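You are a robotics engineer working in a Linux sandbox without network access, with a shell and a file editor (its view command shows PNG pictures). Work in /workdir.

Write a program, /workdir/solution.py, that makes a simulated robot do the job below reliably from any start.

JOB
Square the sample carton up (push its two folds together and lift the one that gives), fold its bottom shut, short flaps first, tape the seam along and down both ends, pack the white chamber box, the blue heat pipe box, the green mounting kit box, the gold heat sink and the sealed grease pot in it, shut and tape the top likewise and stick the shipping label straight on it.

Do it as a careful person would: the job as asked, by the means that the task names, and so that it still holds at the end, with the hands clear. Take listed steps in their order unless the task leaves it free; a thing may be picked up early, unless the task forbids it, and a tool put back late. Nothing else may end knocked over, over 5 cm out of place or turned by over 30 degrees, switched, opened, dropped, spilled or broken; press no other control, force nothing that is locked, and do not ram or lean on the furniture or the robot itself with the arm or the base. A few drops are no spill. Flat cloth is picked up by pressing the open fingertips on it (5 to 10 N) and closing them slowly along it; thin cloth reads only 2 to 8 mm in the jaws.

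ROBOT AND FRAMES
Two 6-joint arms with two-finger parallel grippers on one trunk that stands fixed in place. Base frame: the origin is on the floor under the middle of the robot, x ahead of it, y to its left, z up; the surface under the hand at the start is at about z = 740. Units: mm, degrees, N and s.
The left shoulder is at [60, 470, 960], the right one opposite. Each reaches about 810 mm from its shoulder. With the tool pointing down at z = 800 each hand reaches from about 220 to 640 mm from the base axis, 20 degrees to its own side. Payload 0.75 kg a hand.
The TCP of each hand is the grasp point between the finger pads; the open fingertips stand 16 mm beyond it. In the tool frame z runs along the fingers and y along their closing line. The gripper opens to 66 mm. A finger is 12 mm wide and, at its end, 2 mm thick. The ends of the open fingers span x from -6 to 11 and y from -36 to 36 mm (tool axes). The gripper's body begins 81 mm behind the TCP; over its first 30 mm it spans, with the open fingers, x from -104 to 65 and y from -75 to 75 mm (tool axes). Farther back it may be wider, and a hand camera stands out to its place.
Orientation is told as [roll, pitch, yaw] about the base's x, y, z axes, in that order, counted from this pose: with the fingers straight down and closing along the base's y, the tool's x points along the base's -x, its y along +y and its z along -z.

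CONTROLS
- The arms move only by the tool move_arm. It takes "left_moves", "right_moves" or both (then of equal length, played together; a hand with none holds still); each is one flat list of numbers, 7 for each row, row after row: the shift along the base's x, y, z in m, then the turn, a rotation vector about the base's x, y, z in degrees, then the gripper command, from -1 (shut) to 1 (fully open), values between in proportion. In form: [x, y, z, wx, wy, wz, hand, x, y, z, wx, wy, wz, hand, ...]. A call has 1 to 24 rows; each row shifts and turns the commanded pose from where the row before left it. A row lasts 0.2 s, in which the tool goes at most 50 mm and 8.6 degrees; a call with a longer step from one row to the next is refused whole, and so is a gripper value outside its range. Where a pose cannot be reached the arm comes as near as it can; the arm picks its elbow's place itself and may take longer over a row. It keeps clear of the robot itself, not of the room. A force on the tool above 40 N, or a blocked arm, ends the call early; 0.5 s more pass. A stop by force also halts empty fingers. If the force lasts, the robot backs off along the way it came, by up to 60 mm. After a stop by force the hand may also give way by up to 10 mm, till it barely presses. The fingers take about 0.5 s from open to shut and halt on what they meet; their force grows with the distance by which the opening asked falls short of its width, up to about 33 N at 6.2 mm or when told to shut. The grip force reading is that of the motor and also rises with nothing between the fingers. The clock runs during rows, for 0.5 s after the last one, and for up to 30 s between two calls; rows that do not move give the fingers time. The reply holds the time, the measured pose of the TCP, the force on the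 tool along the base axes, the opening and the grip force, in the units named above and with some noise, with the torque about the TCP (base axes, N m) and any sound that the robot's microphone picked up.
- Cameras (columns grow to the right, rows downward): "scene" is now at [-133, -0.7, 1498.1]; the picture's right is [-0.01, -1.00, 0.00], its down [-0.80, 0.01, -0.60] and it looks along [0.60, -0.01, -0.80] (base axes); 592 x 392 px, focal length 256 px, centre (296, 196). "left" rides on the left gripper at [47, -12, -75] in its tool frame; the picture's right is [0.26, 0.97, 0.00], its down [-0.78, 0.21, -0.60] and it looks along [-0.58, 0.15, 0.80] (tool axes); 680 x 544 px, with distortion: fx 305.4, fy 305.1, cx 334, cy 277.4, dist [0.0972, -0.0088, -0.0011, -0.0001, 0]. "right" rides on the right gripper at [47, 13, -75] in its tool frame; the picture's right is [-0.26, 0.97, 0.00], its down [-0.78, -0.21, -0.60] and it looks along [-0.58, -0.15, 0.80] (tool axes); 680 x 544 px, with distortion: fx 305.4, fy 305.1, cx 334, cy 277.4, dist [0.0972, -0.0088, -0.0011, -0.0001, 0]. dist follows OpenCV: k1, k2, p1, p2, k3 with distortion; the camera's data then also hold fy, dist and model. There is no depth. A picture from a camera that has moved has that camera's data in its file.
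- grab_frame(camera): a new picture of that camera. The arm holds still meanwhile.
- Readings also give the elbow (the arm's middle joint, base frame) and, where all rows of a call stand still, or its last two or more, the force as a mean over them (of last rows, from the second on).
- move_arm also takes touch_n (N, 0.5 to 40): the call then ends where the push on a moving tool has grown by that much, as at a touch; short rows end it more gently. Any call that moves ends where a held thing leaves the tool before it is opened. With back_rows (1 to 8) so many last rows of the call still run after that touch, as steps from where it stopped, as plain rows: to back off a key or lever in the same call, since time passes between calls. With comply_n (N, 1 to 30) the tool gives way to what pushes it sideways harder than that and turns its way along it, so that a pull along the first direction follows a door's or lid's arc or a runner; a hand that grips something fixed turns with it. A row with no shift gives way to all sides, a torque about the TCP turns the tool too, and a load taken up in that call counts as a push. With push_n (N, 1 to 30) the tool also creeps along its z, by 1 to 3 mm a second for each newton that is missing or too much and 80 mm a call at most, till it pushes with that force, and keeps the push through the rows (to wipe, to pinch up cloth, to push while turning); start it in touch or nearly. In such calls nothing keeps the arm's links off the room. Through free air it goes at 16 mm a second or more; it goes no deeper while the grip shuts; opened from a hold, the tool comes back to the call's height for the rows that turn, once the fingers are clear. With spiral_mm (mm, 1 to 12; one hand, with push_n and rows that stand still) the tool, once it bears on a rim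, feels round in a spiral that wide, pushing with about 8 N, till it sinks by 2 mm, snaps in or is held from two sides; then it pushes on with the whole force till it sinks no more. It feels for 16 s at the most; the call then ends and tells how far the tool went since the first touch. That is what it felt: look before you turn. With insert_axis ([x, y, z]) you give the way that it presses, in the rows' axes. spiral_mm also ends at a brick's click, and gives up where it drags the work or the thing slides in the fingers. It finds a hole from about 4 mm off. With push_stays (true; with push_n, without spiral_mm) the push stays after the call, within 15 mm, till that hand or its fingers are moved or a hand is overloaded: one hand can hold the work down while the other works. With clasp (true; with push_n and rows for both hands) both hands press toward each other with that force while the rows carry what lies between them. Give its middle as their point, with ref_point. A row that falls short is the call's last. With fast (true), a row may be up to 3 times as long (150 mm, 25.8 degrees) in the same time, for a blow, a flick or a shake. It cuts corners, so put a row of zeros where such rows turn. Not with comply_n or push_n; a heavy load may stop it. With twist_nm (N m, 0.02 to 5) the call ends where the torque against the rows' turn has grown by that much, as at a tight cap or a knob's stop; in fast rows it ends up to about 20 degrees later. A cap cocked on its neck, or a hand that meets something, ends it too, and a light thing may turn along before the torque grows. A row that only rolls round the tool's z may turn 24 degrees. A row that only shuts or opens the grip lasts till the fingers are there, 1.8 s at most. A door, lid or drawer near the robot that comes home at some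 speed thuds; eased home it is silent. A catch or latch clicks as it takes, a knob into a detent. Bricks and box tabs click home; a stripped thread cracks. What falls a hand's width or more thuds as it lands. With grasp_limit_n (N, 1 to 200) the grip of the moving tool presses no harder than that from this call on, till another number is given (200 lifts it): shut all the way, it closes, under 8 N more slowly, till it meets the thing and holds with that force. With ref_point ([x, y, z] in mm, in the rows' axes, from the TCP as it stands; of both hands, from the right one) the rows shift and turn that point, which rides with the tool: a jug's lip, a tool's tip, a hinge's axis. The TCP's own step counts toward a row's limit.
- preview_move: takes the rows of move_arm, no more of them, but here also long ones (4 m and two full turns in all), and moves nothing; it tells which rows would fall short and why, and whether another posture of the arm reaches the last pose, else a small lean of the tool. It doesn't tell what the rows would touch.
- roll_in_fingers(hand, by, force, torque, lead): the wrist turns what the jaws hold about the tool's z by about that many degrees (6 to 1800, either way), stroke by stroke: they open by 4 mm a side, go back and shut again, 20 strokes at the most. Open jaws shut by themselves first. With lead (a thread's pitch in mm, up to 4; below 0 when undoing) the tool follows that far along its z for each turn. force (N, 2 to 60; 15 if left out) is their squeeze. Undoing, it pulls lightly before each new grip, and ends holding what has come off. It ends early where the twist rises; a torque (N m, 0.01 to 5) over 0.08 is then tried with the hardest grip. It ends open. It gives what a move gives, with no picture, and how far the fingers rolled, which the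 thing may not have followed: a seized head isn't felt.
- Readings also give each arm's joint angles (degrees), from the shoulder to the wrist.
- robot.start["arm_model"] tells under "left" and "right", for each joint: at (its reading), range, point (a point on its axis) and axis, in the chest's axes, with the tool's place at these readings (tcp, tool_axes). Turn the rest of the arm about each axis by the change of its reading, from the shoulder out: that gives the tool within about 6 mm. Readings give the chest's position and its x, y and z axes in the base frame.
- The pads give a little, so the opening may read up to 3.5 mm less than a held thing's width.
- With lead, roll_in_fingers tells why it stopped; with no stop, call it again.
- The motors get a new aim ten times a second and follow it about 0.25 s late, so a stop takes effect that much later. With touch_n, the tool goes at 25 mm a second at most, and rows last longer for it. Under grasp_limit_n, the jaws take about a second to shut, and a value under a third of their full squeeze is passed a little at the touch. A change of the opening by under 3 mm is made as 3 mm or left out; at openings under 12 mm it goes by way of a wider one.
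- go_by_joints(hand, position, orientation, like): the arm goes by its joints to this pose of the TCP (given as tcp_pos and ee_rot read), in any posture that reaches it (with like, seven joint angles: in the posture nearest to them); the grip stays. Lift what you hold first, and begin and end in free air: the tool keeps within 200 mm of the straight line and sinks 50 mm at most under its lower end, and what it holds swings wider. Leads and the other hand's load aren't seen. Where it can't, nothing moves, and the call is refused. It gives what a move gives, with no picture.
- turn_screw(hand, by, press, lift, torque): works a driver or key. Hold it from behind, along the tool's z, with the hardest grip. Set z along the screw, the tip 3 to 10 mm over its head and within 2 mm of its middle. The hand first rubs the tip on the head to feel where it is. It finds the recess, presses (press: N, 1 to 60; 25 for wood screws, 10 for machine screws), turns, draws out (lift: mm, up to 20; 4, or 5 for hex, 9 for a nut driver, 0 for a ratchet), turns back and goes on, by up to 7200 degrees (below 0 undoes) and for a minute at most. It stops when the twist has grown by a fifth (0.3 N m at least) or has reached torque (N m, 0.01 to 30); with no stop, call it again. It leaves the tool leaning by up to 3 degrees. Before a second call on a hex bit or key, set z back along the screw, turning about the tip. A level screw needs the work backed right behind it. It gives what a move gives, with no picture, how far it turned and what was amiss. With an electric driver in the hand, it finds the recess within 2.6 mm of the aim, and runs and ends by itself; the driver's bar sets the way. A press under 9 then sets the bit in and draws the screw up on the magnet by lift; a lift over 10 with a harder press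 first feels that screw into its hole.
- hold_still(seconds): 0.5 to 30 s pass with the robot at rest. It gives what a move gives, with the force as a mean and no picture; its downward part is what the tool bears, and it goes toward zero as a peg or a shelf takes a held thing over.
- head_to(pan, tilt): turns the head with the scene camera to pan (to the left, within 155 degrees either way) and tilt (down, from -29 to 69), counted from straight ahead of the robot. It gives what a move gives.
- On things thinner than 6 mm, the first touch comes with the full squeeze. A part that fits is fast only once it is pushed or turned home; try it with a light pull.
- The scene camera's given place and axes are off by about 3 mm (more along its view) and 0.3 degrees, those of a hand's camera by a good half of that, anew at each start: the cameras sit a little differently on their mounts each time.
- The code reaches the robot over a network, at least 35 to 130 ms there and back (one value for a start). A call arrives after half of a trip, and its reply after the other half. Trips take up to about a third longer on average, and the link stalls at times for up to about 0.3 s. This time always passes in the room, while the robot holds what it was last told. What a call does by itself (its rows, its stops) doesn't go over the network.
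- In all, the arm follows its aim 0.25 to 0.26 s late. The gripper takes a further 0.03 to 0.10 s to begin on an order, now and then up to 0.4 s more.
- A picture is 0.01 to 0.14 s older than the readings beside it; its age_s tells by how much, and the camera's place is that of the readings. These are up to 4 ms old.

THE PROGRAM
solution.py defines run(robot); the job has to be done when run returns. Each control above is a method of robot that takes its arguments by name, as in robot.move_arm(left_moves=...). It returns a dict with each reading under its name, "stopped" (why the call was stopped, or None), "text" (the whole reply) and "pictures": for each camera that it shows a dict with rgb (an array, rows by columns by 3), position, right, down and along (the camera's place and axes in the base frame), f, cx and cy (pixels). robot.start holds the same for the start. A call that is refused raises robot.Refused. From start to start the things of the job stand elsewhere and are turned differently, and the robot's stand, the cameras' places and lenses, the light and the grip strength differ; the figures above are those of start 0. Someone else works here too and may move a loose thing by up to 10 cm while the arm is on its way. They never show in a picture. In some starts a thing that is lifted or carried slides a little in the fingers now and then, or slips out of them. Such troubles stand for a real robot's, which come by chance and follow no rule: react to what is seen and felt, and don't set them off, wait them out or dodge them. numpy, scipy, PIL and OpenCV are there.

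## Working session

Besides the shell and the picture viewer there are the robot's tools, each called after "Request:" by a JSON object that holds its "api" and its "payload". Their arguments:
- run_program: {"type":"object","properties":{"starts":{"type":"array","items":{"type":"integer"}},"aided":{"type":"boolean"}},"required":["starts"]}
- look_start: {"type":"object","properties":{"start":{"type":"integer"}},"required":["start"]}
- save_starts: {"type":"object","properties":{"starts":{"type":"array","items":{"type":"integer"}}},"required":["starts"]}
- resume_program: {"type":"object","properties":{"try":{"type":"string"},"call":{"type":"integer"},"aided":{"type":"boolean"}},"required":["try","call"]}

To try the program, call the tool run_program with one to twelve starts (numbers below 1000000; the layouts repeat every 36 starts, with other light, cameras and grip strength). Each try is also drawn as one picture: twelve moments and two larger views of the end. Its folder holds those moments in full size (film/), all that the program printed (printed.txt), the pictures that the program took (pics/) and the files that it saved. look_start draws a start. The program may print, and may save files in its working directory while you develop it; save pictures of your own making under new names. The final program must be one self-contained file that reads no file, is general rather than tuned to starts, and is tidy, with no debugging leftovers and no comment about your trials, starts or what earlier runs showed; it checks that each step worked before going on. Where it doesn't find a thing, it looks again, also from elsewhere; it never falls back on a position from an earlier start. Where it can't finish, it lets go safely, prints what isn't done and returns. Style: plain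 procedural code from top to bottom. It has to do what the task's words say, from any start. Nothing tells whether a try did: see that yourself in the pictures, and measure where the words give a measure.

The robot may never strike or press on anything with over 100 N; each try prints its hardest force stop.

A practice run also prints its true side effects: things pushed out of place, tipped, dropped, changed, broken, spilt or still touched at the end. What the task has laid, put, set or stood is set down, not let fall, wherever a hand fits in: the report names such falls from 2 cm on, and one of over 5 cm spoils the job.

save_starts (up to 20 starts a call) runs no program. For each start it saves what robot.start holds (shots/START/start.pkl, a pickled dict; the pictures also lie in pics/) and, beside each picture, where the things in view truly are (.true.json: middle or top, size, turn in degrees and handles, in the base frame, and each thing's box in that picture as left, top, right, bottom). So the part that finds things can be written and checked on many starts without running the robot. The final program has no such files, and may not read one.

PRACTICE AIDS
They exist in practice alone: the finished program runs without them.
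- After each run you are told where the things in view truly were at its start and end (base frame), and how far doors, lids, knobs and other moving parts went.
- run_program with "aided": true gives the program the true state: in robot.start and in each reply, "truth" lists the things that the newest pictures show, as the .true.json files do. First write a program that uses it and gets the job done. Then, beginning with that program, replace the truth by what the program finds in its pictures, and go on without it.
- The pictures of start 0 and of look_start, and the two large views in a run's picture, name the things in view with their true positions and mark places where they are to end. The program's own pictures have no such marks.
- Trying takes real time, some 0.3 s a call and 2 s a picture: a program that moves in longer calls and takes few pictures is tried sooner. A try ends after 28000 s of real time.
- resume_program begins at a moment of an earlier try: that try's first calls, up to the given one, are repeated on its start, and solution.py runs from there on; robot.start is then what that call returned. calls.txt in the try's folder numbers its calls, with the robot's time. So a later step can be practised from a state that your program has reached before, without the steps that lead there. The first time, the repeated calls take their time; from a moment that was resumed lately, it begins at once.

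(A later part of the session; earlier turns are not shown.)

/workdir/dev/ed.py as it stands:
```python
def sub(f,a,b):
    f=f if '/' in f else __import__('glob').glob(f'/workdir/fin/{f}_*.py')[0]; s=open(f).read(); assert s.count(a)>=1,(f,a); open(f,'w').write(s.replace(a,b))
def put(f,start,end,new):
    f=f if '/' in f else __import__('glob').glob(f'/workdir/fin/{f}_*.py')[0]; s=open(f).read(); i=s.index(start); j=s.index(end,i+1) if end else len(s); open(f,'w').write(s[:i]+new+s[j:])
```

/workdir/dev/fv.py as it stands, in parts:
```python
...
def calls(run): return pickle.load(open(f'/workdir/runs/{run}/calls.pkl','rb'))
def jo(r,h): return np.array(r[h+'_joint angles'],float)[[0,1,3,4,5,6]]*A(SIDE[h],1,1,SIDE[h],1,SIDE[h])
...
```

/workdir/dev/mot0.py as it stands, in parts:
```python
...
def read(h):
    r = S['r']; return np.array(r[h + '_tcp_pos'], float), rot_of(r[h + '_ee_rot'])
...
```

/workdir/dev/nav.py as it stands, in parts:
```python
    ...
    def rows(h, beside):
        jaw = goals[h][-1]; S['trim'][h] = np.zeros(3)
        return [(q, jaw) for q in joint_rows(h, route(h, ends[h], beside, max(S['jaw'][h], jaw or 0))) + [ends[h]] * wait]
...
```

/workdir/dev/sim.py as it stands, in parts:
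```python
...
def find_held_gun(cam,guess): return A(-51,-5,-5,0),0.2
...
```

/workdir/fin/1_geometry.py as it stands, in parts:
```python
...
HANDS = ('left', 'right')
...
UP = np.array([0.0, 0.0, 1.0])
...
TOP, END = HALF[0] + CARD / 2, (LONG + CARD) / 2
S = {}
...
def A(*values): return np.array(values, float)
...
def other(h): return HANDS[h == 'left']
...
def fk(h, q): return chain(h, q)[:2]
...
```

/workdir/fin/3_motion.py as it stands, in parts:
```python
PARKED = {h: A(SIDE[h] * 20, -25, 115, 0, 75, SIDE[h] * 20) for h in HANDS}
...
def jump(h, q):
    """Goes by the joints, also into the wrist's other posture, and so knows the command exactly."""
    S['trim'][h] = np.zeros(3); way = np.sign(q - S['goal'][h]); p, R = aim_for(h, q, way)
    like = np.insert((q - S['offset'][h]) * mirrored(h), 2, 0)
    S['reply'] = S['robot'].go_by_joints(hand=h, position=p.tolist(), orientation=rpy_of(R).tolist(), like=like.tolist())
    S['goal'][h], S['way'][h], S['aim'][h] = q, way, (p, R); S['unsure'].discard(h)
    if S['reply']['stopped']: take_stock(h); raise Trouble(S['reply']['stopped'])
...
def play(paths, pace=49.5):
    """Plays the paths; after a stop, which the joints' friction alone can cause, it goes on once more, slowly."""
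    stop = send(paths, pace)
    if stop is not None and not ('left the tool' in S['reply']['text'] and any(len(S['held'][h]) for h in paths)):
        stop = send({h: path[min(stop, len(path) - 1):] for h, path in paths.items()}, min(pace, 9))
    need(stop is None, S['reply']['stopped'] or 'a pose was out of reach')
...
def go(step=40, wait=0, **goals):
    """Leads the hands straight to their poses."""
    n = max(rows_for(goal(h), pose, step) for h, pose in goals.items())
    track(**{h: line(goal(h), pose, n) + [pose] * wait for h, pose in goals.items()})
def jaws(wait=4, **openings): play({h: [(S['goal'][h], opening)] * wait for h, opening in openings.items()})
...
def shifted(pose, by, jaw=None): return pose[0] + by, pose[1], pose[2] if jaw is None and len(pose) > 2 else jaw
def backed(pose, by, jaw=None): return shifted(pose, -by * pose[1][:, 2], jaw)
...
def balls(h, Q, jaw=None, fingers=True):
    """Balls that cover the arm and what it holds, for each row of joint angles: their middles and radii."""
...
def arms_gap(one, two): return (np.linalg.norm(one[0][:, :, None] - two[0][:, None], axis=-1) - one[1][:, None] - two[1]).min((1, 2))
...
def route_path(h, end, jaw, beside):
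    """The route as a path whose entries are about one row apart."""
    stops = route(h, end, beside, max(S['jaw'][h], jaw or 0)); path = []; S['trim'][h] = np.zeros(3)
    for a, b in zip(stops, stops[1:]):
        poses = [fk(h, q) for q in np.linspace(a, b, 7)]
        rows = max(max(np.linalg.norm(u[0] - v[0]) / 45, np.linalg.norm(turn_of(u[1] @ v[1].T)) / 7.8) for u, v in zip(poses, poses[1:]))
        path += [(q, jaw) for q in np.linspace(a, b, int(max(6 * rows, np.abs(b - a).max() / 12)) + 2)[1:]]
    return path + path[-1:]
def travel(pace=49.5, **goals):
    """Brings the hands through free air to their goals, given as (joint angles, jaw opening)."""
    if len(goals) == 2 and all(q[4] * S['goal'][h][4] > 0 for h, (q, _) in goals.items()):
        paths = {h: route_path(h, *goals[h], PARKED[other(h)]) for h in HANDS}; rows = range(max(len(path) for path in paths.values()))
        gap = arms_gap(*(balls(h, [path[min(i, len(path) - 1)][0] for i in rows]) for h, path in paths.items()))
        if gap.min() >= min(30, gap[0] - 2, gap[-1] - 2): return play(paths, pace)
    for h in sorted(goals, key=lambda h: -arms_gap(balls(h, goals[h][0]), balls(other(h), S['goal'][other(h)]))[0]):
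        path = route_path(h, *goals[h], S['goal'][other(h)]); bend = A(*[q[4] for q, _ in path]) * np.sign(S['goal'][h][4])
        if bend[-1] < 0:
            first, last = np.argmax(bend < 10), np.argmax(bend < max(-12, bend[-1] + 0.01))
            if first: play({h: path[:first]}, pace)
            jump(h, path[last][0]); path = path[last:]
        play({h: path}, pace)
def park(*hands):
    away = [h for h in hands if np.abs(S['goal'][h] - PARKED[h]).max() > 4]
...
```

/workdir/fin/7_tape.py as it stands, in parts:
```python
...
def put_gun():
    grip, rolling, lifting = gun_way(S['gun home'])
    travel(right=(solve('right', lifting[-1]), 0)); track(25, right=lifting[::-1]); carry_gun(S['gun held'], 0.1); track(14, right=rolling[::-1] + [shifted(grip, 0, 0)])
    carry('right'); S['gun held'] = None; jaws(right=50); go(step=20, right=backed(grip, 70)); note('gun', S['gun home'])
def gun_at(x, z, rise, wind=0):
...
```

```bash
cd /workdir; cat > dev/t34.py <<'E'
exec(open('/workdir/dev/fv.py').read())
C=calls(sys.argv[1])
for i in range(int(sys.argv[2]),int(sys.argv[3])+1):
    name,kw,r,st,who=C[i-1]
    if name!='move_arm' or 'right_moves' not in kw: continue
    q=jo(r,'right')+st['offset']['right']; rows=np.reshape(kw['right_moves'],(-1,7))
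    print(i,who[:22],len(rows),np.round(rows[:,:3].sum(0)*1000),'F',np.round(r['right_force']),'tcp',np.round(r['right_tcp_pos']),'lag',np.round(fk('right',q)[0]-fk('right',st['goal']['right'])[0]),np.round(q),(r['stopped'] or '')[60:260])
E
python3 dev/t34.py 036_start0 370 382 | sed 's/\. / /g; s/\.\]/]/g; s/  */ /g'; python3 dev/t34.py 036_start17 378 386 | sed 's/\. / /g; s/\.\]/]/g; s/  */ /g'
```

```text
370 travel<up_far_end<lay_ 22 [289 359 43] F [-13 -5 -0] tcp [623 -97 972] lag [-3 2 -7] [ 24 49 75 -53 -56 73] 
371 roll<up_far_end<lay_ta 11 [ 11 -8 -30] F [ 11 5 -13] tcp [ 632 -105 912] lag [ -3 -2 -10] [ 23 57 72 -52 -59 76] 
372 roll<roll_until<up_far 3 [-13 11 8] F [ 19 8 -18] tcp [620 -96 905] lag [ -3 2 -15] [ 24 56 74 -50 -58 74] 
373 roll<roll_until<up_far 2 [-4 1 2] F [ 20 9 -20] tcp [616 -95 899] lag [ -3 2 -23] [ 24 56 75 -50 -58 74] 
374 roll<roll_until<up_far 2 [-4 1 2] F [ 23 10 -24] tcp [612 -93 892] lag [ -4 1 -31] [ 25 56 77 -49 -58 73] 
375 roll<roll_until<up_far 2 [-4 1 2] F [ 26 12 -26] tcp [608 -93 887] lag [ -4 -0 -40] [ 25 56 78 -48 -58 72] 
376 roll<roll_until<up_far 2 [-4 1 2] F [-4 -2 3] tcp [608 -95 886] lag [ 0 -3 -42] [ 25 56 78 -48 -59 72] its limit at 40 N (the readings are from after the stop); the commanded pose is now the measured one
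377 roll<roll_until<up_far 7 [-5 4 57] F [ 13 5 -12] tcp [605 -92 911] lag [ -3 1 -17] [ 25 53 79 -47 -59 71] 
378 roll<roll_until<up_far 2 [-4 1 2] F [ 14 5 -13] tcp [603 -92 913] lag [ -2 -1 -18] [ 25 52 80 -47 -59 70] 
379 roll<roll_until<up_far 2 [-4 1 2] F [ 14 5 -13] tcp [601 -92 916] lag [ -1 -2 -17] [ 26 52 81 -46 -59 69] 
380 roll<roll_until<up_far 2 [-4 1 2] F [ 16 5 -13] tcp [598 -92 919] lag [ 1 -5 -16] [ 26 51 82 -46 -59 68] 
381 roll<up_far_end<lay_ta 10 [-2 0 35] F [ 15 3 -13] tcp [600 -94 956] lag [ 3 -7 -18] [ 26 45 84 -48 -55 80] 
382 roll<roll_until<up_far 2 [-0 -0 5] F [ 15 3 -12] tcp [599 -94 961] lag [ 3 -7 -17] [ 26 45 84 -48 -54 80] 
378 travel<up_far_end<lay_ 23 [279 278 39] F [ 2 1 -1] tcp [601 -78 960] lag [ -4 -1 -11] [ 23 49 76 -52 -57 72] 
379 roll<up_far_end<lay_ta 10 [ 13 -3 -23] F [ 8 4 -11] tcp [612 -81 905] lag [ -3 -1 -10] [ 22 57 72 -50 -59 74] 
380 roll<roll_until<up_far 3 [-14 9 8] F [ 14 6 -12] tcp [602 -75 911] lag [-0 2 -2] [ 23 55 75 -48 -59 73] 
381 roll<roll_until<up_far 2 [-4 1 2] F [ 13 6 -12] tcp [598 -73 913] lag [ 0 1 -2] [ 24 54 76 -48 -59 72] 
382 roll<roll_until<up_far 2 [-4 1 2] F [ 13 6 -12] tcp [595 -73 916] lag [ 0 1 -1] [ 24 53 77 -47 -59 72] 
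383 roll<roll_until<up_far 2 [-4 1 2] F [ 11 5 -12] tcp [590 -71 918] lag [-1 1 -1] [ 24 52 78 -47 -59 71] 
384 roll<roll_until<up_far 2 [-4 1 2] F [ 14 6 -11] tcp [587 -70 921] lag [ 0 0 -0] [ 25 52 80 -46 -59 71] 
385 roll<roll_until<up_far 2 [-4 1 2] F [ 14 6 -12] tcp [585 -70 925] lag [ 2 -1 0] [ 25 51 80 -46 -59 70] 
386 roll<roll_until<up_far 2 [-4 1 2] F [ 11 4 -10] tcp [582 -71 929] lag [ 2 -3 3] [ 25 50 82 -45 -59 69] 
```

```bash
cd /workdir; python3 - <<'E'
exec(open('dev/ed.py').read())
sub('3','''def travel(pace=49.5, **goals):
    """Brings the hands through free air to their goals, given as (joint angles, jaw opening)."""
    if len(goals) == 2 and all(q[4] * S['goal'][h][4] > 0 for h, (q, _) in goals.items()):
        paths = {h: route_path(h, *goals[h], PARKED[other(h)]) for h in HANDS}; rows = range(max(len(path) for path in paths.values()))
        gap = arms_gap(*(balls(h, [path[min(i, len(path) - 1)][0] for i in rows]) for h, path in paths.items()))
        if gap.min() >= min(30, gap[0] - 2, gap[-1] - 2): return play(paths, pace)
    for h in sorted(goals, key=lambda h: -arms_gap(balls(h, goals[h][0]), balls(other(h), S['goal'][other(h)]))[0]):
        path = route_path(h, *goals[h], S['goal'][other(h)]); bend = A(*[q[4] for q, _ in path]) * np.sign(S['goal'][h][4])
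        if bend[-1] < 0:
            first, last = np.argmax(bend < 10), np.argmax(bend < max(-12, bend[-1] + 0.01))
            if first: play({h: path[:first]}, pace)
            jump(h, path[last][0]); path = path[last:]
        play({h: path}, pace)
''','''def joint_paths(goals):
    """Paths on which both hands can go to their goals at the same time, or None."""
    if len(goals) < 2 or any(q[4] * S['goal'][h][4] <= 0 for h, (q, _) in goals.items()): return None
    paths = {h: route_path(h, *goals[h], PARKED[other(h)]) for h in HANDS}; rows = range(max(len(path) for path in paths.values()))
    gap = arms_gap(*(balls(h, [path[min(i, len(path) - 1)][0] for i in rows]) for h, path in paths.items()))
    return paths if gap.min() >= min(30, gap[0] - 2, gap[-1] - 2) else None
def travel_alone(h, end, jaw):
    path = route_path(h, end, jaw, S['goal'][other(h)]); bend = A(*[q[4] for q, _ in path]) * np.sign(S['goal'][h][4])
    if bend[-1] < 0:
        first, last = np.argmax(bend < 10), np.argmax(bend < max(-12, bend[-1] + 0.01))
        if first: play({h: path[:first]})
        jump(h, path[last][0]); path = path[last:]
    play({h: path})
def travel(**goals):
    """Brings the hands through free air to their goals, given as (joint angles, jaw opening)."""
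    def gap(h): return arms_gap(balls(h, goals[h][0]), balls(other(h), S['goal'][other(h)]))[0]
    paths = joint_paths(goals)
    if paths: play(paths)
    else:
        for h in sorted(goals, key=gap, reverse=True): travel_alone(h, *goals[h])
    for h in sorted(S['unsure'].intersection(goals)): jump(h, goals[h][0])
''')
sub('7',"rolling[::-1] + [shifted(grip, 0, 0)])","rolling[::-1] + [shifted(grip, 2 * UP, 0)])")
sub('7',"jaws(right=50); go(step=20, right=backed(grip, 70))","jaws(right=38); go(step=20, right=backed(grip, 70, 38))")
E
grep -n "travel(" fin/*.py | grep -v "travel(\*\*\|travel(right" ; grep -n "snap\|held_gun\|twist\|roll_until\|ft_torque\|tape_shows" dev/sim.py dev/dry.py; cat dev/all.sh; sed -n 104,125p fin/3_motion.py
```

```text
dev/sim.py:56:def find_held_gun(cam,guess): return A(-51,-5,-5,0),0.2
dev/sim.py:57:def tape_shows(*a): return 1
dev/sim.py:63:    if states[-1][0]<-100: S['sounds'].append('snap' if states[-1][2]>48 else 'rip')
dev/sim.py:64:def twist():
#!/bin/bash
cd /workdir; export OMP_NUM_THREADS=1 OPENBLAS_NUM_THREADS=1; (timeout 570 python3 dev/sim.py ${1:-0:18} $3 > /tmp/s1.txt 2>&1 &  timeout 570 python3 dev/sim.py ${2:-18:36} $3 > /tmp/s2.txt 2>&1; wait); cat /tmp/s1.txt /tmp/s2.txt | grep -v "^{" | tr -d "'" | sed -E 's/ n[0-9]+ p[0-9]+//; s/ cpu[0-9]+//; s/ whL-?[0-9]+ goL-?[0-9]+ grL-?[0-9]+ poL-?[0-9]+ blL-?[0-9]+ / .. /; s/(..)L0\[[0-9,]+\]/\1/g'; date
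        go(wait=1, **{h: shifted(poses[h], height[h] * UP) for h in free}); free = [h for h in free if lag(h)[2] < loose[h] + 2]
        if not free: return {h: height[h] + lag(h)[2] for h in poses}
    raise Trouble('the fingers met nothing')
def land(depth, *hands):
    """Lowers the hands, by depth at most, till what they hold stands on something. Tells how far they were sent."""
    def borne(): return np.mean([lag(h)[2] + S['reply'][h + '_force'][2] / 4 for h in hands])
    start = {h: goal(h) for h in hands}; loose = borne(); down = 0
    while down < depth and borne() < loose + 4:
        down += 3
        if send({h: [(solve(h, shifted(start[h], -down * UP)), None)] * 2 for h in hands}, 10) is not None: break
    return down
def turns(axis, degrees):
    M = np.zeros((len(degrees), 3, 3)); i, j = (axis + 1) % 3, (axis + 2) % 3
    M[:, axis, axis] = 1; M[:, i, i] = M[:, j, j] = cos(degrees); M[:, j, i] = sin(degrees); M[:, i, j] = -sin(degrees)
    return M
def balls(h, Q, jaw=None, fingers=True):
    """Balls that cover the arm and what it holds, for each row of joint angles: their middles and radii."""
    Q = np.atleast_2d(Q); finger = FINGER_BALLS + A(0, (S['jaw'][h] if jaw is None else jaw) / 2, 0, 0)
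    R2 = turns(2, Q[:, 0]) @ turns(1, Q[:, 1]); R3 = R2 @ turns(1, Q[:, 2]); R6 = R3 @ turns(2, Q[:, 3]) @ turns(1, Q[:, 4]) @ turns(2, Q[:, 5])
    elbow = shoulder(h) + R2 @ A(59.55, 0, 300); wrist = elbow + 300 * R3[:, :, 2]
    own = np.vstack([HAND_BALLS] + [finger, finger * A(1, -1, 1, 1), S['held'][h]] * fingers)
    hand = wrist[:, None] + (own[:, :3] + 199.7 * UP) @ R6.transpose(0, 2, 1)
```

```bash
cd /workdir && ls dev fin && cat dev/sim.py && cat dev/build.sh dev/all.sh
```

```text
dev:
all.sh
build.sh
cal.pkl
calfit.py
calmod.py
devx.py
dog.py
dry.py
dv.py
e1.py
e10.py
e11.py
e12.py
e13.py
e14.py
e2.py
e3.py
e4.py
e5.py
e6.py
e7.py
e8.py
e9.py
ed.py
fd.py
fv.py
g1.py
gl.py
gunlog.py
guns.json
kin.py
lb.py
lib0.py
mk.sh
mont.py
mot.py
mot0.py
nav.py
pk.py
sim.py
sl.py
sq.py
strip.py
sum.sh
t.py
t10.py
t11.py
t12.py
t13.py
t14.py
t15.py
t16.py
t17.py
t18.py
t19.py
t2.py
t20.py
t21.py
t22.py
t22b.py
t23.py
t24.py
t25.py
t26.py
t27.py
t28.py
t29.py
t3.py
t30.py
t31.py
t32.py
t33.py
t34.py
t4.py
t5.py
t6.py
t7.py
t8.py
t9.py
tp.py
tv.py
vis.py
wrap.py
x1.py
xb.sh

fin:
1_geometry.py
2_vision.py
3_motion.py
4_looking.py
5_carton.py
6_goods.py
7_tape.py
8_label.py
9_run.py
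"""kinematic dry run of the final code: sim.py first last [steps]"""
exec(open('/workdir/dev/fv.py').read())
import traceback,signal
NAMES={'white':'white chamber box','blue':'blue heat pipe box','green':'green mounting kit box','gold':'gold heat sink','pot':'sealed grease pot','label':'shipping label','gun':'red tape gun'}
W={}
class Refused(Exception): pass
class Fake:
    Refused=Refused
    def __init__(s,st):
        s.start=pickle.load(open(f'/workdir/shots/{st}/start.pkl','rb')); s.t=0; s.n=0; s.pics=0
    def reply(s):
        r={'stopped':None,'text':'','time_s':s.t}; s.n+=1
        for h in HANDS:
            q=S['goal'][h]; r[h+'_joint angles']=np.insert(q*mirrored(h),2,0); p,R=fk(h,q); r[h+'_tcp_pos']=p; w=S['jaw'][h]; r[h+'_force']=[0,0,0]; r[h+'_finger_force']=float(os.environ.get('FF',33))
            if w<10:
                if W['hold'].get(h) is None:
                    for n,pl in W['true'].items():
                        if n=='gun' and np.linalg.norm(solid(n,*pl)[0]+Rz(pl[2])@GRIP-p)<15: W['hold'][h]=21.8
                        if n in SIZES and np.linalg.norm(solid(n,*pl)[0]-p)<30 and n not in S['packed']: W['hold'][h]=SIZES[n][1]
                w=W['hold'].get(h) or w
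            else: W['hold'][h]=None
            r[h+'_width']=w
        return r
    def move_arm(s,**kw):
        for k,v in kw.items():
            if not k.endswith('moves'): continue
            v=np.array(v).reshape(-1,7); assert len(v)<=24 and np.linalg.norm(v[:,:3],axis=1).max()<=0.05 and np.linalg.norm(v[:,3:6],axis=1).max()<=8.6; n=len(v)
        s.t+=0.2*n+0.6; return s.reply()
    def go_by_joints(s,**kw): s.t+=1.5; r=s.reply(); return r
    def hold_still(s,seconds): s.t+=seconds; return s.reply()
    def head_to(s,**kw): s.t+=0.5; return s.reply()
_jump=jump
def jump(h,q): _jump(h,q); S['reply']=S['robot'].reply()
_send=send
def send(paths,pace):
    n=max(len(p) for p in paths.values()); Q={h:np.array([S['goal'][h]]+[paths[h][min(i,len(paths[h])-1)][0] if h in paths else S['goal'][h] for i in range(n)]) for h in HANDS}
    r=_send(paths,pace); who=[f.name for f in traceback.extract_stack() if f.name not in ('send','play','track','go','travel','reach','park','succeeds','run','<module>','main','timed','view','jaws','<lambda>')][-1]
    for h in paths:
        for name,b in {**ROOM,**S['things']}.items():
            if not b: continue
            touching=name in ('carton','table') or (name in SIZES and who in ('move_good','set_down','draw_nearer')) or (name=='gun' and 'gun' in who) or (name=='label' and 'label' in who)
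            c=clearance(h,Q[h],b,None,not touching).min()
            if c<(-4 if name=='carton' else 2): key=f'{who}:{h[0]}-{name}'; W['bad'][key]=min(W['bad'].get(key,99),round(c))
        if np.abs(Q[h][:,4]).min()<4 and Q[h][0,4]*Q[h][-1,4]>0: W['bad'][f'{who}:{h[0]}-q5']=round(np.abs(Q[h][:,4]).min())
        if Q[h][:,2].min()<22: W['bad'][f'{who}:{h[0]}-q3']=round(Q[h][:,2].min())
    g=arms_gap(*(balls(h,Q[h]) for h in HANDS)).min()
    if g<5: W['bad'][f'{who}:arms']=min(round(g),W['bad'].get(f'{who}:arms',99))
    return r
def look(name): S['robot'].pics+=1; return {'name':name}
def find_leaflet(cam): return W['leaflet']
def find_flat(cam): return W['flat']
def find_table(cam): return W['edges']
def fit_outline(scene,guess,*a,**k): return A(*guess),0.9
def find_carton(cam,posture,near,angles,long,short): return A(*near,S['carton'][2],long,long),0.9
def locate(cams,name,hide,near=None,by=45,floor=TABLE): return (W['true'][name] if name in W['true'] else A(0,0,0)),2.0
def find_held_gun(cam,guess): return A(-51,-5,-5,0),0.2
def tape_shows(*a): return 1
def strayed(*a): return False
def touch(**poses): go(step=7,wait=1,**poses); return dict.fromkeys(poses,0)
_roll=roll
def roll(states):
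    W['st']=states[-1]; _roll(states)
    if states[-1][0]<-100: S['sounds'].append('snap' if states[-1][2]>48 else 'rip')
def twist():
    x,z,rise=W['st'][:3]
    if rise>104: return -0.6 if x<END-2 and z<14 else 0
    if rise<32: return 0.6 if x>-END+6 else 0
    return -0.3 if x>-END-16 else 0
def land(depth,*hands): go(**{h:shifted(goal(h),-12*UP) for h in hands}); return 12
_need=need
def need(c,t): _need(c,t)
_note=note
def note(name,place): _note(name,place); W['true'][name]=A(*place)
_move_good=move_good
def move_good(name,h,turn,lean,target,carton=None):
    W['moves'].append(f"{name[:2]}{h[0].upper()}{lean}"+('' if carton else str(target[0][:2].round().astype(int).tolist()).replace(' ',''))); return _move_good(name,h,turn,lean,target,carton)
_draw=draw_nearer
def draw_nearer(name):
    b=S['things'][name][0]; T=[]; g=globals(); tr=g['track']; g['track']=lambda *a,**k:(T.append(k),tr(*a,**k))
    try: _draw(name)
    finally: g['track']=tr
    w=list(T[-1].values())[0]; W['true'][name][:2]+=(w[-1][0]-w[0][0])[:2]; W['moves'].append(f"{name[:2]}DRAW{W['true'][name][:2].round()}")
_lp=label_plan
def label_plan():
    r=_lp(); t,take,lay=r[:3]; z=t[1].T@lay[0][1][:,2]; W['moves'].append(f"lab(t{np.degrees(np.arctan2(-z[0],np.hypot(z[1],z[2]))):.0f} p{np.degrees(np.arcsin(-take[0][1][2,2])):.0f}/{np.degrees(np.arctan2(-z[2],z[1])):.0f}{'n' if r[3][4]<0 else ''}{'N' if r[4][4]<0 else ''})"); return r
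real={k:v for k,v in globals().items()}
def setup(st):
    T=truth(st); l=T['sample carton left wall']; yaw=T['sample carton inside']['yaw']
    cam=load(f'/workdir/shots/{st}/pics/000_scene.png')
    vis={}; exec(open('/workdir/fin/1_geometry.py').read()+open('/workdir/fin/2_vision.py').read(),vis)
    W.update(flat=np.r_[A(*l['centre'][:2])+120*(Rz(yaw)@A(1,0,0))[:2],yaw],true={n:A(*T[f]['centre'][:2],T[f]['yaw']) for n,f in NAMES.items() if f in T},hold={},bad={},moves=[],leaflet=vis['find_leaflet'](cam))
    W['true'].setdefault('gun',A(*GUNS[st],10)); g=W['true']['gun']; W['edges']=max(226,g[0]-195),g[1]+965
GUNS=json.load(open('/workdir/dev/guns.json')) if os.path.exists('/workdir/dev/guns.json') else {}
GUNS={int(k):v for k,v in GUNS.items()}
def main(st,last=99):
    setup(st); S.clear(); rb=Fake(st); S['goal']={}; S['reply']=rb.start; t0=time.time()
    S.update(offset={h:np.zeros(6) for h in HANDS}); begin(rb); out=''
    for step,_,_ in STEPS[:last]:
        t=rb.t
        try: step()
        except Trouble as e: out+=f' FAIL {step.__name__}: {e} @{traceback.extract_tb(e.__traceback__)[-2].name}'; break
        finally: W.setdefault('times',{})[step.__name__]=round(rb.t-t)
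    print(st,f"t{rb.t:.0f} n{rb.n} p{rb.pics} cpu{time.time()-t0:.0f}",' '.join(W['moves']),{k:v for k,v in W['bad'].items() if not (k.endswith('carton') and k.split(':')[0] in ('fold_short','fold_long','release_long','shut_top','set_down','clasp')) and not (k=='lay_tape:r-robot' and v>-17)} or '',out,flush=True)
if __name__=='__main__':
    for st in map(int,sys.argv[1].split(',')) if ',' in sys.argv[1] else range(*map(int,sys.argv[1].split(':'))):
        signal.alarm(400); main(st,int(sys.argv[2]) if len(sys.argv)>2 else 99)
    print(W['times'])
#!/bin/bash
# build.sh [last step] [run step]
cd /workdir; (echo "import os; os.environ['OMP_NUM_THREADS'] = os.environ['OPENBLAS_NUM_THREADS'] = '1'"; cat dev/dog.py fin/[1-9]_*.py; echo "WATCH, TRIES, LAST, RESUME = ${WATCH:-4200}, ${TRIES:-9}, '$1', '$2 $3'.split()"; cat dev/wrap.py) > solution.py; python3 -m py_compile solution.py
#!/bin/bash
cd /workdir; export OMP_NUM_THREADS=1 OPENBLAS_NUM_THREADS=1; (timeout 570 python3 dev/sim.py ${1:-0:18} $3 > /tmp/s1.txt 2>&1 &  timeout 570 python3 dev/sim.py ${2:-18:36} $3 > /tmp/s2.txt 2>&1; wait); cat /tmp/s1.txt /tmp/s2.txt | grep -v "^{" | tr -d "'" | sed -E 's/ n[0-9]+ p[0-9]+//; s/ cpu[0-9]+//; s/ whL-?[0-9]+ goL-?[0-9]+ grL-?[0-9]+ poL-?[0-9]+ blL-?[0-9]+ / .. /; s/(..)L0\[[0-9,]+\]/\1/g'; date
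```

```bash
cd /workdir && cat fin/7_*.py
```

```text
ROLLER, GRIP, CORNER = A(141, -52, 0), A(-49, -17, -6), A(141, -63, -29)
GUN_BALLS = A(*[(x, -17, 0, 15) for x in (-140, -115, -90, -65)], *[(*p, 30) for p in ring(33, 8, 0, 30)[::4]], (100, -30, 0, 30), (128, -42, 0, 29))
GUN_HELD = A(GRIP[0], GRIP[2], -10, 0)
def carry_gun(x, kg=0.35):
    middle, R = gun_in_tool(x); S['gun held'] = x
    carry('right', middle, kg, np.column_stack([middle + GUN_BALLS[:, :3] @ R.T, GUN_BALLS[:, 3]]))
def holding(p, R, x=None):
    """The pose of the hand that puts the held gun at p, R."""
    middle, axes = gun_in_tool(S['gun held'] if x is None else x); tool = R @ axes.T
    return p - tool @ middle, tool, 0
def gun_way(place):
    """The grip on the lying gun, and the poses that roll it upright on its roller's end and lift it."""
    p, R = solid('gun', *place)[:2]
    def grip(roll): return p + R @ GRIP, R @ Rx(roll) @ gun_in_tool(GUN_HELD)[1].T, 50
    def suits(roll): return all(q is not None and q[3] < 0 for q in (ik('right', backed(grip(roll), by), -1, 3) for by in (0, 70)))
    def rolled(by, up=0): return holding(p + R @ CORNER - R @ Rx(by) @ CORNER + up * A(0, 0.45, 1), Rz(-up / 7) @ R @ Rx(by), GUN_HELD)
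    roll = next(filter(suits, range(4, 30, 2)), None)
    need(roll is not None, 'the tape gun cannot be reached')
    return grip(roll), [rolled(by) for by in np.linspace(roll, 57, 8)], [rolled(57, up) for up in (10, 30, 60, 100, 140)]
def take_gun():
    know(['gun']); before = S['places']['gun']; grip, _, _ = gun_way(before)
    travel(right=(ik('right', backed(grip, 70), -1), 50)); close_look('right', 'gun'); place = S['places']['gun']
    need(np.all(np.abs(wrap(place - before)) < 25), 'the tape gun has been moved')
    grip, rolling, lifting = gun_way(place); settle('right'); go(step=15, wait=1, right=grip); jaws(right=0); forget('gun')
    need(abs(width('right') - 21.8) < 4, 'the grip missed the tape gun')
    S['squeeze'] = np.clip(S['reply']['right_finger_force'], 18, 33)
    if np.linalg.norm(S['gun home'][:2] - place[:2]) > 45: S['gun home'] = place
    carry_gun(GUN_HELD, 0.1); track(14, right=rolling); carry_gun(GUN_HELD); track(25, right=lifting); measure_gun()
def measure_gun():
    """Sees how the gun hangs in the fingers."""
    x, miss = find_held_gun(look('right'), A(-52, -6, -4, 0), A(8, 4, 10, 0.2))
    need(miss < 0.3 and x[1] < -1.5 and width('right') > 17, 'the tape gun is not well in the fingers')
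    carry_gun(x)
def roller_at(q, held):
    """Where the roller is at these joint angles: along the seam, beside it and over the carton's top."""
    p, R = fk('right', q); middle, axes = gun_in_tool(held)
    return (p + R @ (middle + axes @ ROLLER) - S['carton'][0]) @ S['carton'][1] - TOP * UP
def sight_roller(cock=0):
    """The gun swings and cocks in the fingers as it works. Notes how it hangs by now, and tells where its roller is."""
    guess = S['gun held'] + A(0, 0, 0, cock); x, miss = find_held_gun(look('right'), guess, A(2, 0.5, 6, 10))
    if miss < 0.3: carry_gun(A(*x[:3], 0))
    return roller_at(joints('right'), x if miss < 0.3 else guess)
def put_gun():
    grip, rolling, lifting = gun_way(S['gun home'])
    travel(right=(solve('right', lifting[-1]), 0)); track(25, right=lifting[::-1]); carry_gun(S['gun held'], 0.1); track(14, right=rolling[::-1] + [shifted(grip, 2 * UP, 0)])
    carry('right'); S['gun held'] = None; jaws(right=38); go(step=20, right=backed(grip, 70, 38)); note('gun', S['gun home'])
def gun_at(x, z, rise, wind=0):
    """The hand that puts the roller at x of the carton and z over its top, with the handle raised by rise from the way of the stroke.

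    With wind the hand turns on by that angle, so that the gun, which gives in the fingers, presses its roller like a spring."""
    p, R, _ = S['carton']; gun = R @ A((0, 1, 0), (0, 0, -1), (-1, 0, 0)) @ Rz(90 - rise)
    place, tool, jaw = holding(p + R @ A(x, 0, TOP + z) - gun @ ROLLER, gun)
    return place, turn_by(wind * R[:, 1]) @ tool, jaw
def wind_for(rise):
    """The wind that presses the roller on an end of the carton with about 5 N; the weaker the grip, the more it takes."""
    torque = 0.28 * abs(cos(rise + 10)) + 1.06 * sin(rise + 10)
    return 500 * torque / S['squeeze'] - 4
def twist():
    """The torque of the carton on the gun, about the hand's axis; it is negative where the roller is pushed back."""
    R = goal('right')[1]; weight = np.cross(R @ S['load']['right'][0] / 1000, -3.9 * UP)
    return float(R[:, 2] @ (A(*S['reply']['right_ft_torque']) - weight))
def roll(states): track(11, right=[gun_at(*state) for state in states])
def roll_until(states, found):
    """Goes on state by state till found says so, and tells the roller's x and z."""
    for state in states:
        roll([state] * 2)
        if found(): return state[:2]
    raise Trouble('the roller did not find the end of the carton')
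def springs_free(): return twist() > -0.25
def up_far_end():
    """Presses the roller on the far end, rolls the tape up till it springs over the edge, and sets it on the top."""
    def room(rise): return clearance('right', [solve('right', gun_at(END + 36, z, rise)) for z in (-66, -10)], obstacles('carton', 'table')).min()
    rise = next((rise for rise in (128, 124, 120, 116, 112) if room(rise) > 8), 108); wind = wind_for(rise); slack = wind_for(128) - 8
    travel(right=(solve('right', gun_at(END + 40, -20, rise - 6)), 0)); sight_roller()
    roll([(END + 36, z, rise) for z in (-30, -67, -62, -62, -62)]); settle('right')
    x, low = roll_until([(END + 22 - by, -64 + 0.55 * by, rise) for by in range(0, 56, 4)], lambda: twist() < -0.3)
    roll([(x, low - 0.3 * wind, rise, wind / 2)]); most = wind + 4
    for z in np.interp(range(7), (1, 6), (low - 0.6 * wind, -10)):
        roll([(x, z, rise, wind)] * 2)
        if twist() > -0.66: wind = min(wind + 2, most)
    _, z = roll_until([(x, z, rise, wind) for z in range(-5, 68, 4)], springs_free); sight_roller(wind)
    for z in (z + 6, z + 15, z + 24):
        landing = [(x - 6, z + 6, rise - 4), (x - 13, z + 12, 110), (x - 13, z / 2 + 6, 105), (x - 14, 0, 102), (x - 18, -5, 98), (85, -6, 92), (85, -6, 92)]
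        roll([(*state, by) for state, by in zip(landing, [wind] + [slack] * 6)])
        if twist() > -0.45: return slack
        roll([(x - 14, 0, 104)])
    raise Trouble('the roller did not get onto the top')
def along_top(slack):
    """Rolls the tape along the seam and off its end. The lower the handle, the more the gun gives, so the deeper it is led."""
    def state(x):
        rise = np.interp(x, (-END, -70, 85), (38, 54, 92))
        return x, np.interp(rise, (38, 45, 60, 80), (-16, -15, -13, -7)), rise, 0.6 * slack
    for first, last in ((75, -20), (-30, -END)):
        sight_roller(slack * (first < 0)); roll([state(x) for x in np.linspace(first, last, 10)])
    return roll_until([state(-END - x) for x in range(5, 70, 4)], springs_free)
def down_near_end(x, z, slack):
    """Brings the roller back against the near end, rolls down it, and tips the gun till its blade cuts."""
    def lowest(x, z):
        """The least rise that the robot's platform allows; the lower the handle, the less the gun is pried in the fingers."""
        return next(rise for rise in range(15, 60) if gun_at(x, z, rise)[0][2] > 924)
    def pressed(z, rise): return x, z, rise, 3 - wind_for(rise)
    def meets(): return twist() > 0.33 or (roller_at(S['goal']['right'], S['gun held']) - roller_at(joints('right'), S['gun held']))[0] > 5.5
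    roll([(x, z, 28), (x, z + 2, lowest(x, z + 2))]); sight_roller(-3)
    x, z = roll_until([(x + by, z + 2 + 0.6 * by, lowest(x + by, z + 2 + 0.6 * by)) for by in range(6, 60, 4)], meets)
    z -= 0.3 * wind_for(25); roll([pressed(z, lowest(x, z))] * 2); deepest = z - 52
    for _ in range(5):
        down = np.clip(sight_roller(-wind_for(25))[2] + 50, 0, min(16, z - deepest))
        roll([pressed(z, lowest(x, z)) for z in z - down * A(0, 0.5, 1, 1)]); z -= down
        if down < 6: break
    for rise in range(lowest(x, z) + 6, 76, 6):
        z -= 1.2; roll([pressed(z, rise)] * 2)
        if S['sounds'][-1:] == ['snap']: break
    roll([(*state, -slack) for state in ((x - 8, z - 5, rise), (x - 18, z - 2, 46), (x - 22, z + 10, 44), (x - 26, z + 35, 44), (x - 34, 30, 44))])
def lay_tape():
    """The left hand holds the flaps down, first across the seam and then beside it, while the right draws the gun along."""
    p, R, _ = S['carton']
    def across(z): return at_tip(p + R @ A(-75, 0, TOP + z), leaning(-R[:, 0], 25), 66, 8)
    def beside(z, y=60): return at_tip(p + R @ A(0, y, TOP + z), leaning(R[:, 1], 42), 66, 8)
    reach(left=[across(75)]); go(step=12, wait=1, left=across(-16)); note_carton(S['carton'], (90, 90), (90, 90))
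    slack = up_far_end()
    go(step=15, left=across(25)); go(left=beside(25)); go(step=12, wait=1, left=beside(-20, 69))
    down_near_end(*along_top(slack), slack); go(step=15, left=beside(10)); go(left=beside(60)); park('left')
def tape_shows(cam, spots):
    """By how much the seam is more orange than the card beside it, at these (x, z) of the carton."""
    p, R, _ = S['carton']; points = p + A(*[[(x, y, z) for y in range(-60, 61, 5)] for x, z in spots]) @ R.T
    share = np.median(sample(cam['share'], project(cam, points)), axis=0)
    return float(np.median(share[10:15]) - np.median(np.append(share[:5], share[-5:])))
def tape_gaps(posture):
    """The stretches of the seam on which no tape is seen."""
    see_carton(posture, 90, 90); p, R, _ = S['carton']; scene = look('scene')
    far = view('right', p + R @ A(250, -110, 150), p + R @ A(END, 0, 20)) or view('right', p + R @ A(200, -150, 190), p + R @ A(END, 0, 20))
    spots = [('the top', scene, [(x + d, TOP + 2) for d in (-4, 0, 4)]) for x in range(-110, 111, 20)]
    for name, cams, x in (('the far end', far, END + 2), ('the near end', [scene], -END - 2)):
        spots += [(name, cam, [(x, TOP - z + d) for d in (-3, 0, 3)]) for z in (15, 31, 50) for cam in cams]
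    return sorted({name for name, cam, where in spots if tape_shows(cam, where) < 0.07})
def tape_seam(posture):
    see_carton(posture, (52, 90), 90); take_gun(); lay_tape(); put_gun(); gaps = tape_gaps(posture)
    need(not gaps, 'tape is lacking on ' + ' and '.join(gaps)); need(S['sounds'][-1:] == ['snap'], 'the tape was not cut')
def tape_bottom(): tape_seam(standing)
def tape_top(): tape_seam(upright)
```

```bash
cd /workdir && python3 - <<'E'
s=open('dev/sim.py').read()
s=s.replace("def find_held_gun(cam,guess): return A(-51,-5,-5,0),0.2","def find_held_gun(cam,guess,spread): return A(-51,-5,-5,guess[3]),0.2")
s=s.replace("S['sounds'].append('snap' if states[-1][2]>48 else 'rip')","S['sounds'].append('snap' if states[-1][2]>43 else 'rip')")
s=s.replace("if rise>104: return -0.6 if x<END-2 and z<14 else 0","if rise>104: return -0.7 if x<END-2 and z<14 else 0")
open('dev/sim.py','w').write(s)
E
dev/all.sh 0,1,11 16,18,19
```

```text
0 t824 wh bl whL-5 goL10 grDRAW[ 551. -125.] grR-15 poL15 blL-20 lab(t-60 p22/10) {land:l-carton: -8} 
1 t862 whL15[335,470] bl po go grR-25[565,-205] whL5 goL10 grR-15 poL10 blL0 lab(t-40 p11/10)  
11 t828 wh poL-15[290,75] po whL-5 goL10 grR-25 poL10 blL0 lab(t-40 p11/10) {land:l-carton: -8} 
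16 t870 bl wh po gr goR-20[565,-205] whL-5 goR5 grL5 poL10 blL0 lab(t-40 p11/10) {land:l-carton: -8} 
18 t843 wh bl po grL-20[510,395] .. lab(t-40 p11/10)  
19 t812 bl wh whL-5 goL10 grR-15 poL10 blL0 lab(t-40 p11/10) {land:l-carton: -8} 
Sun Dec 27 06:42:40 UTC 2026
```

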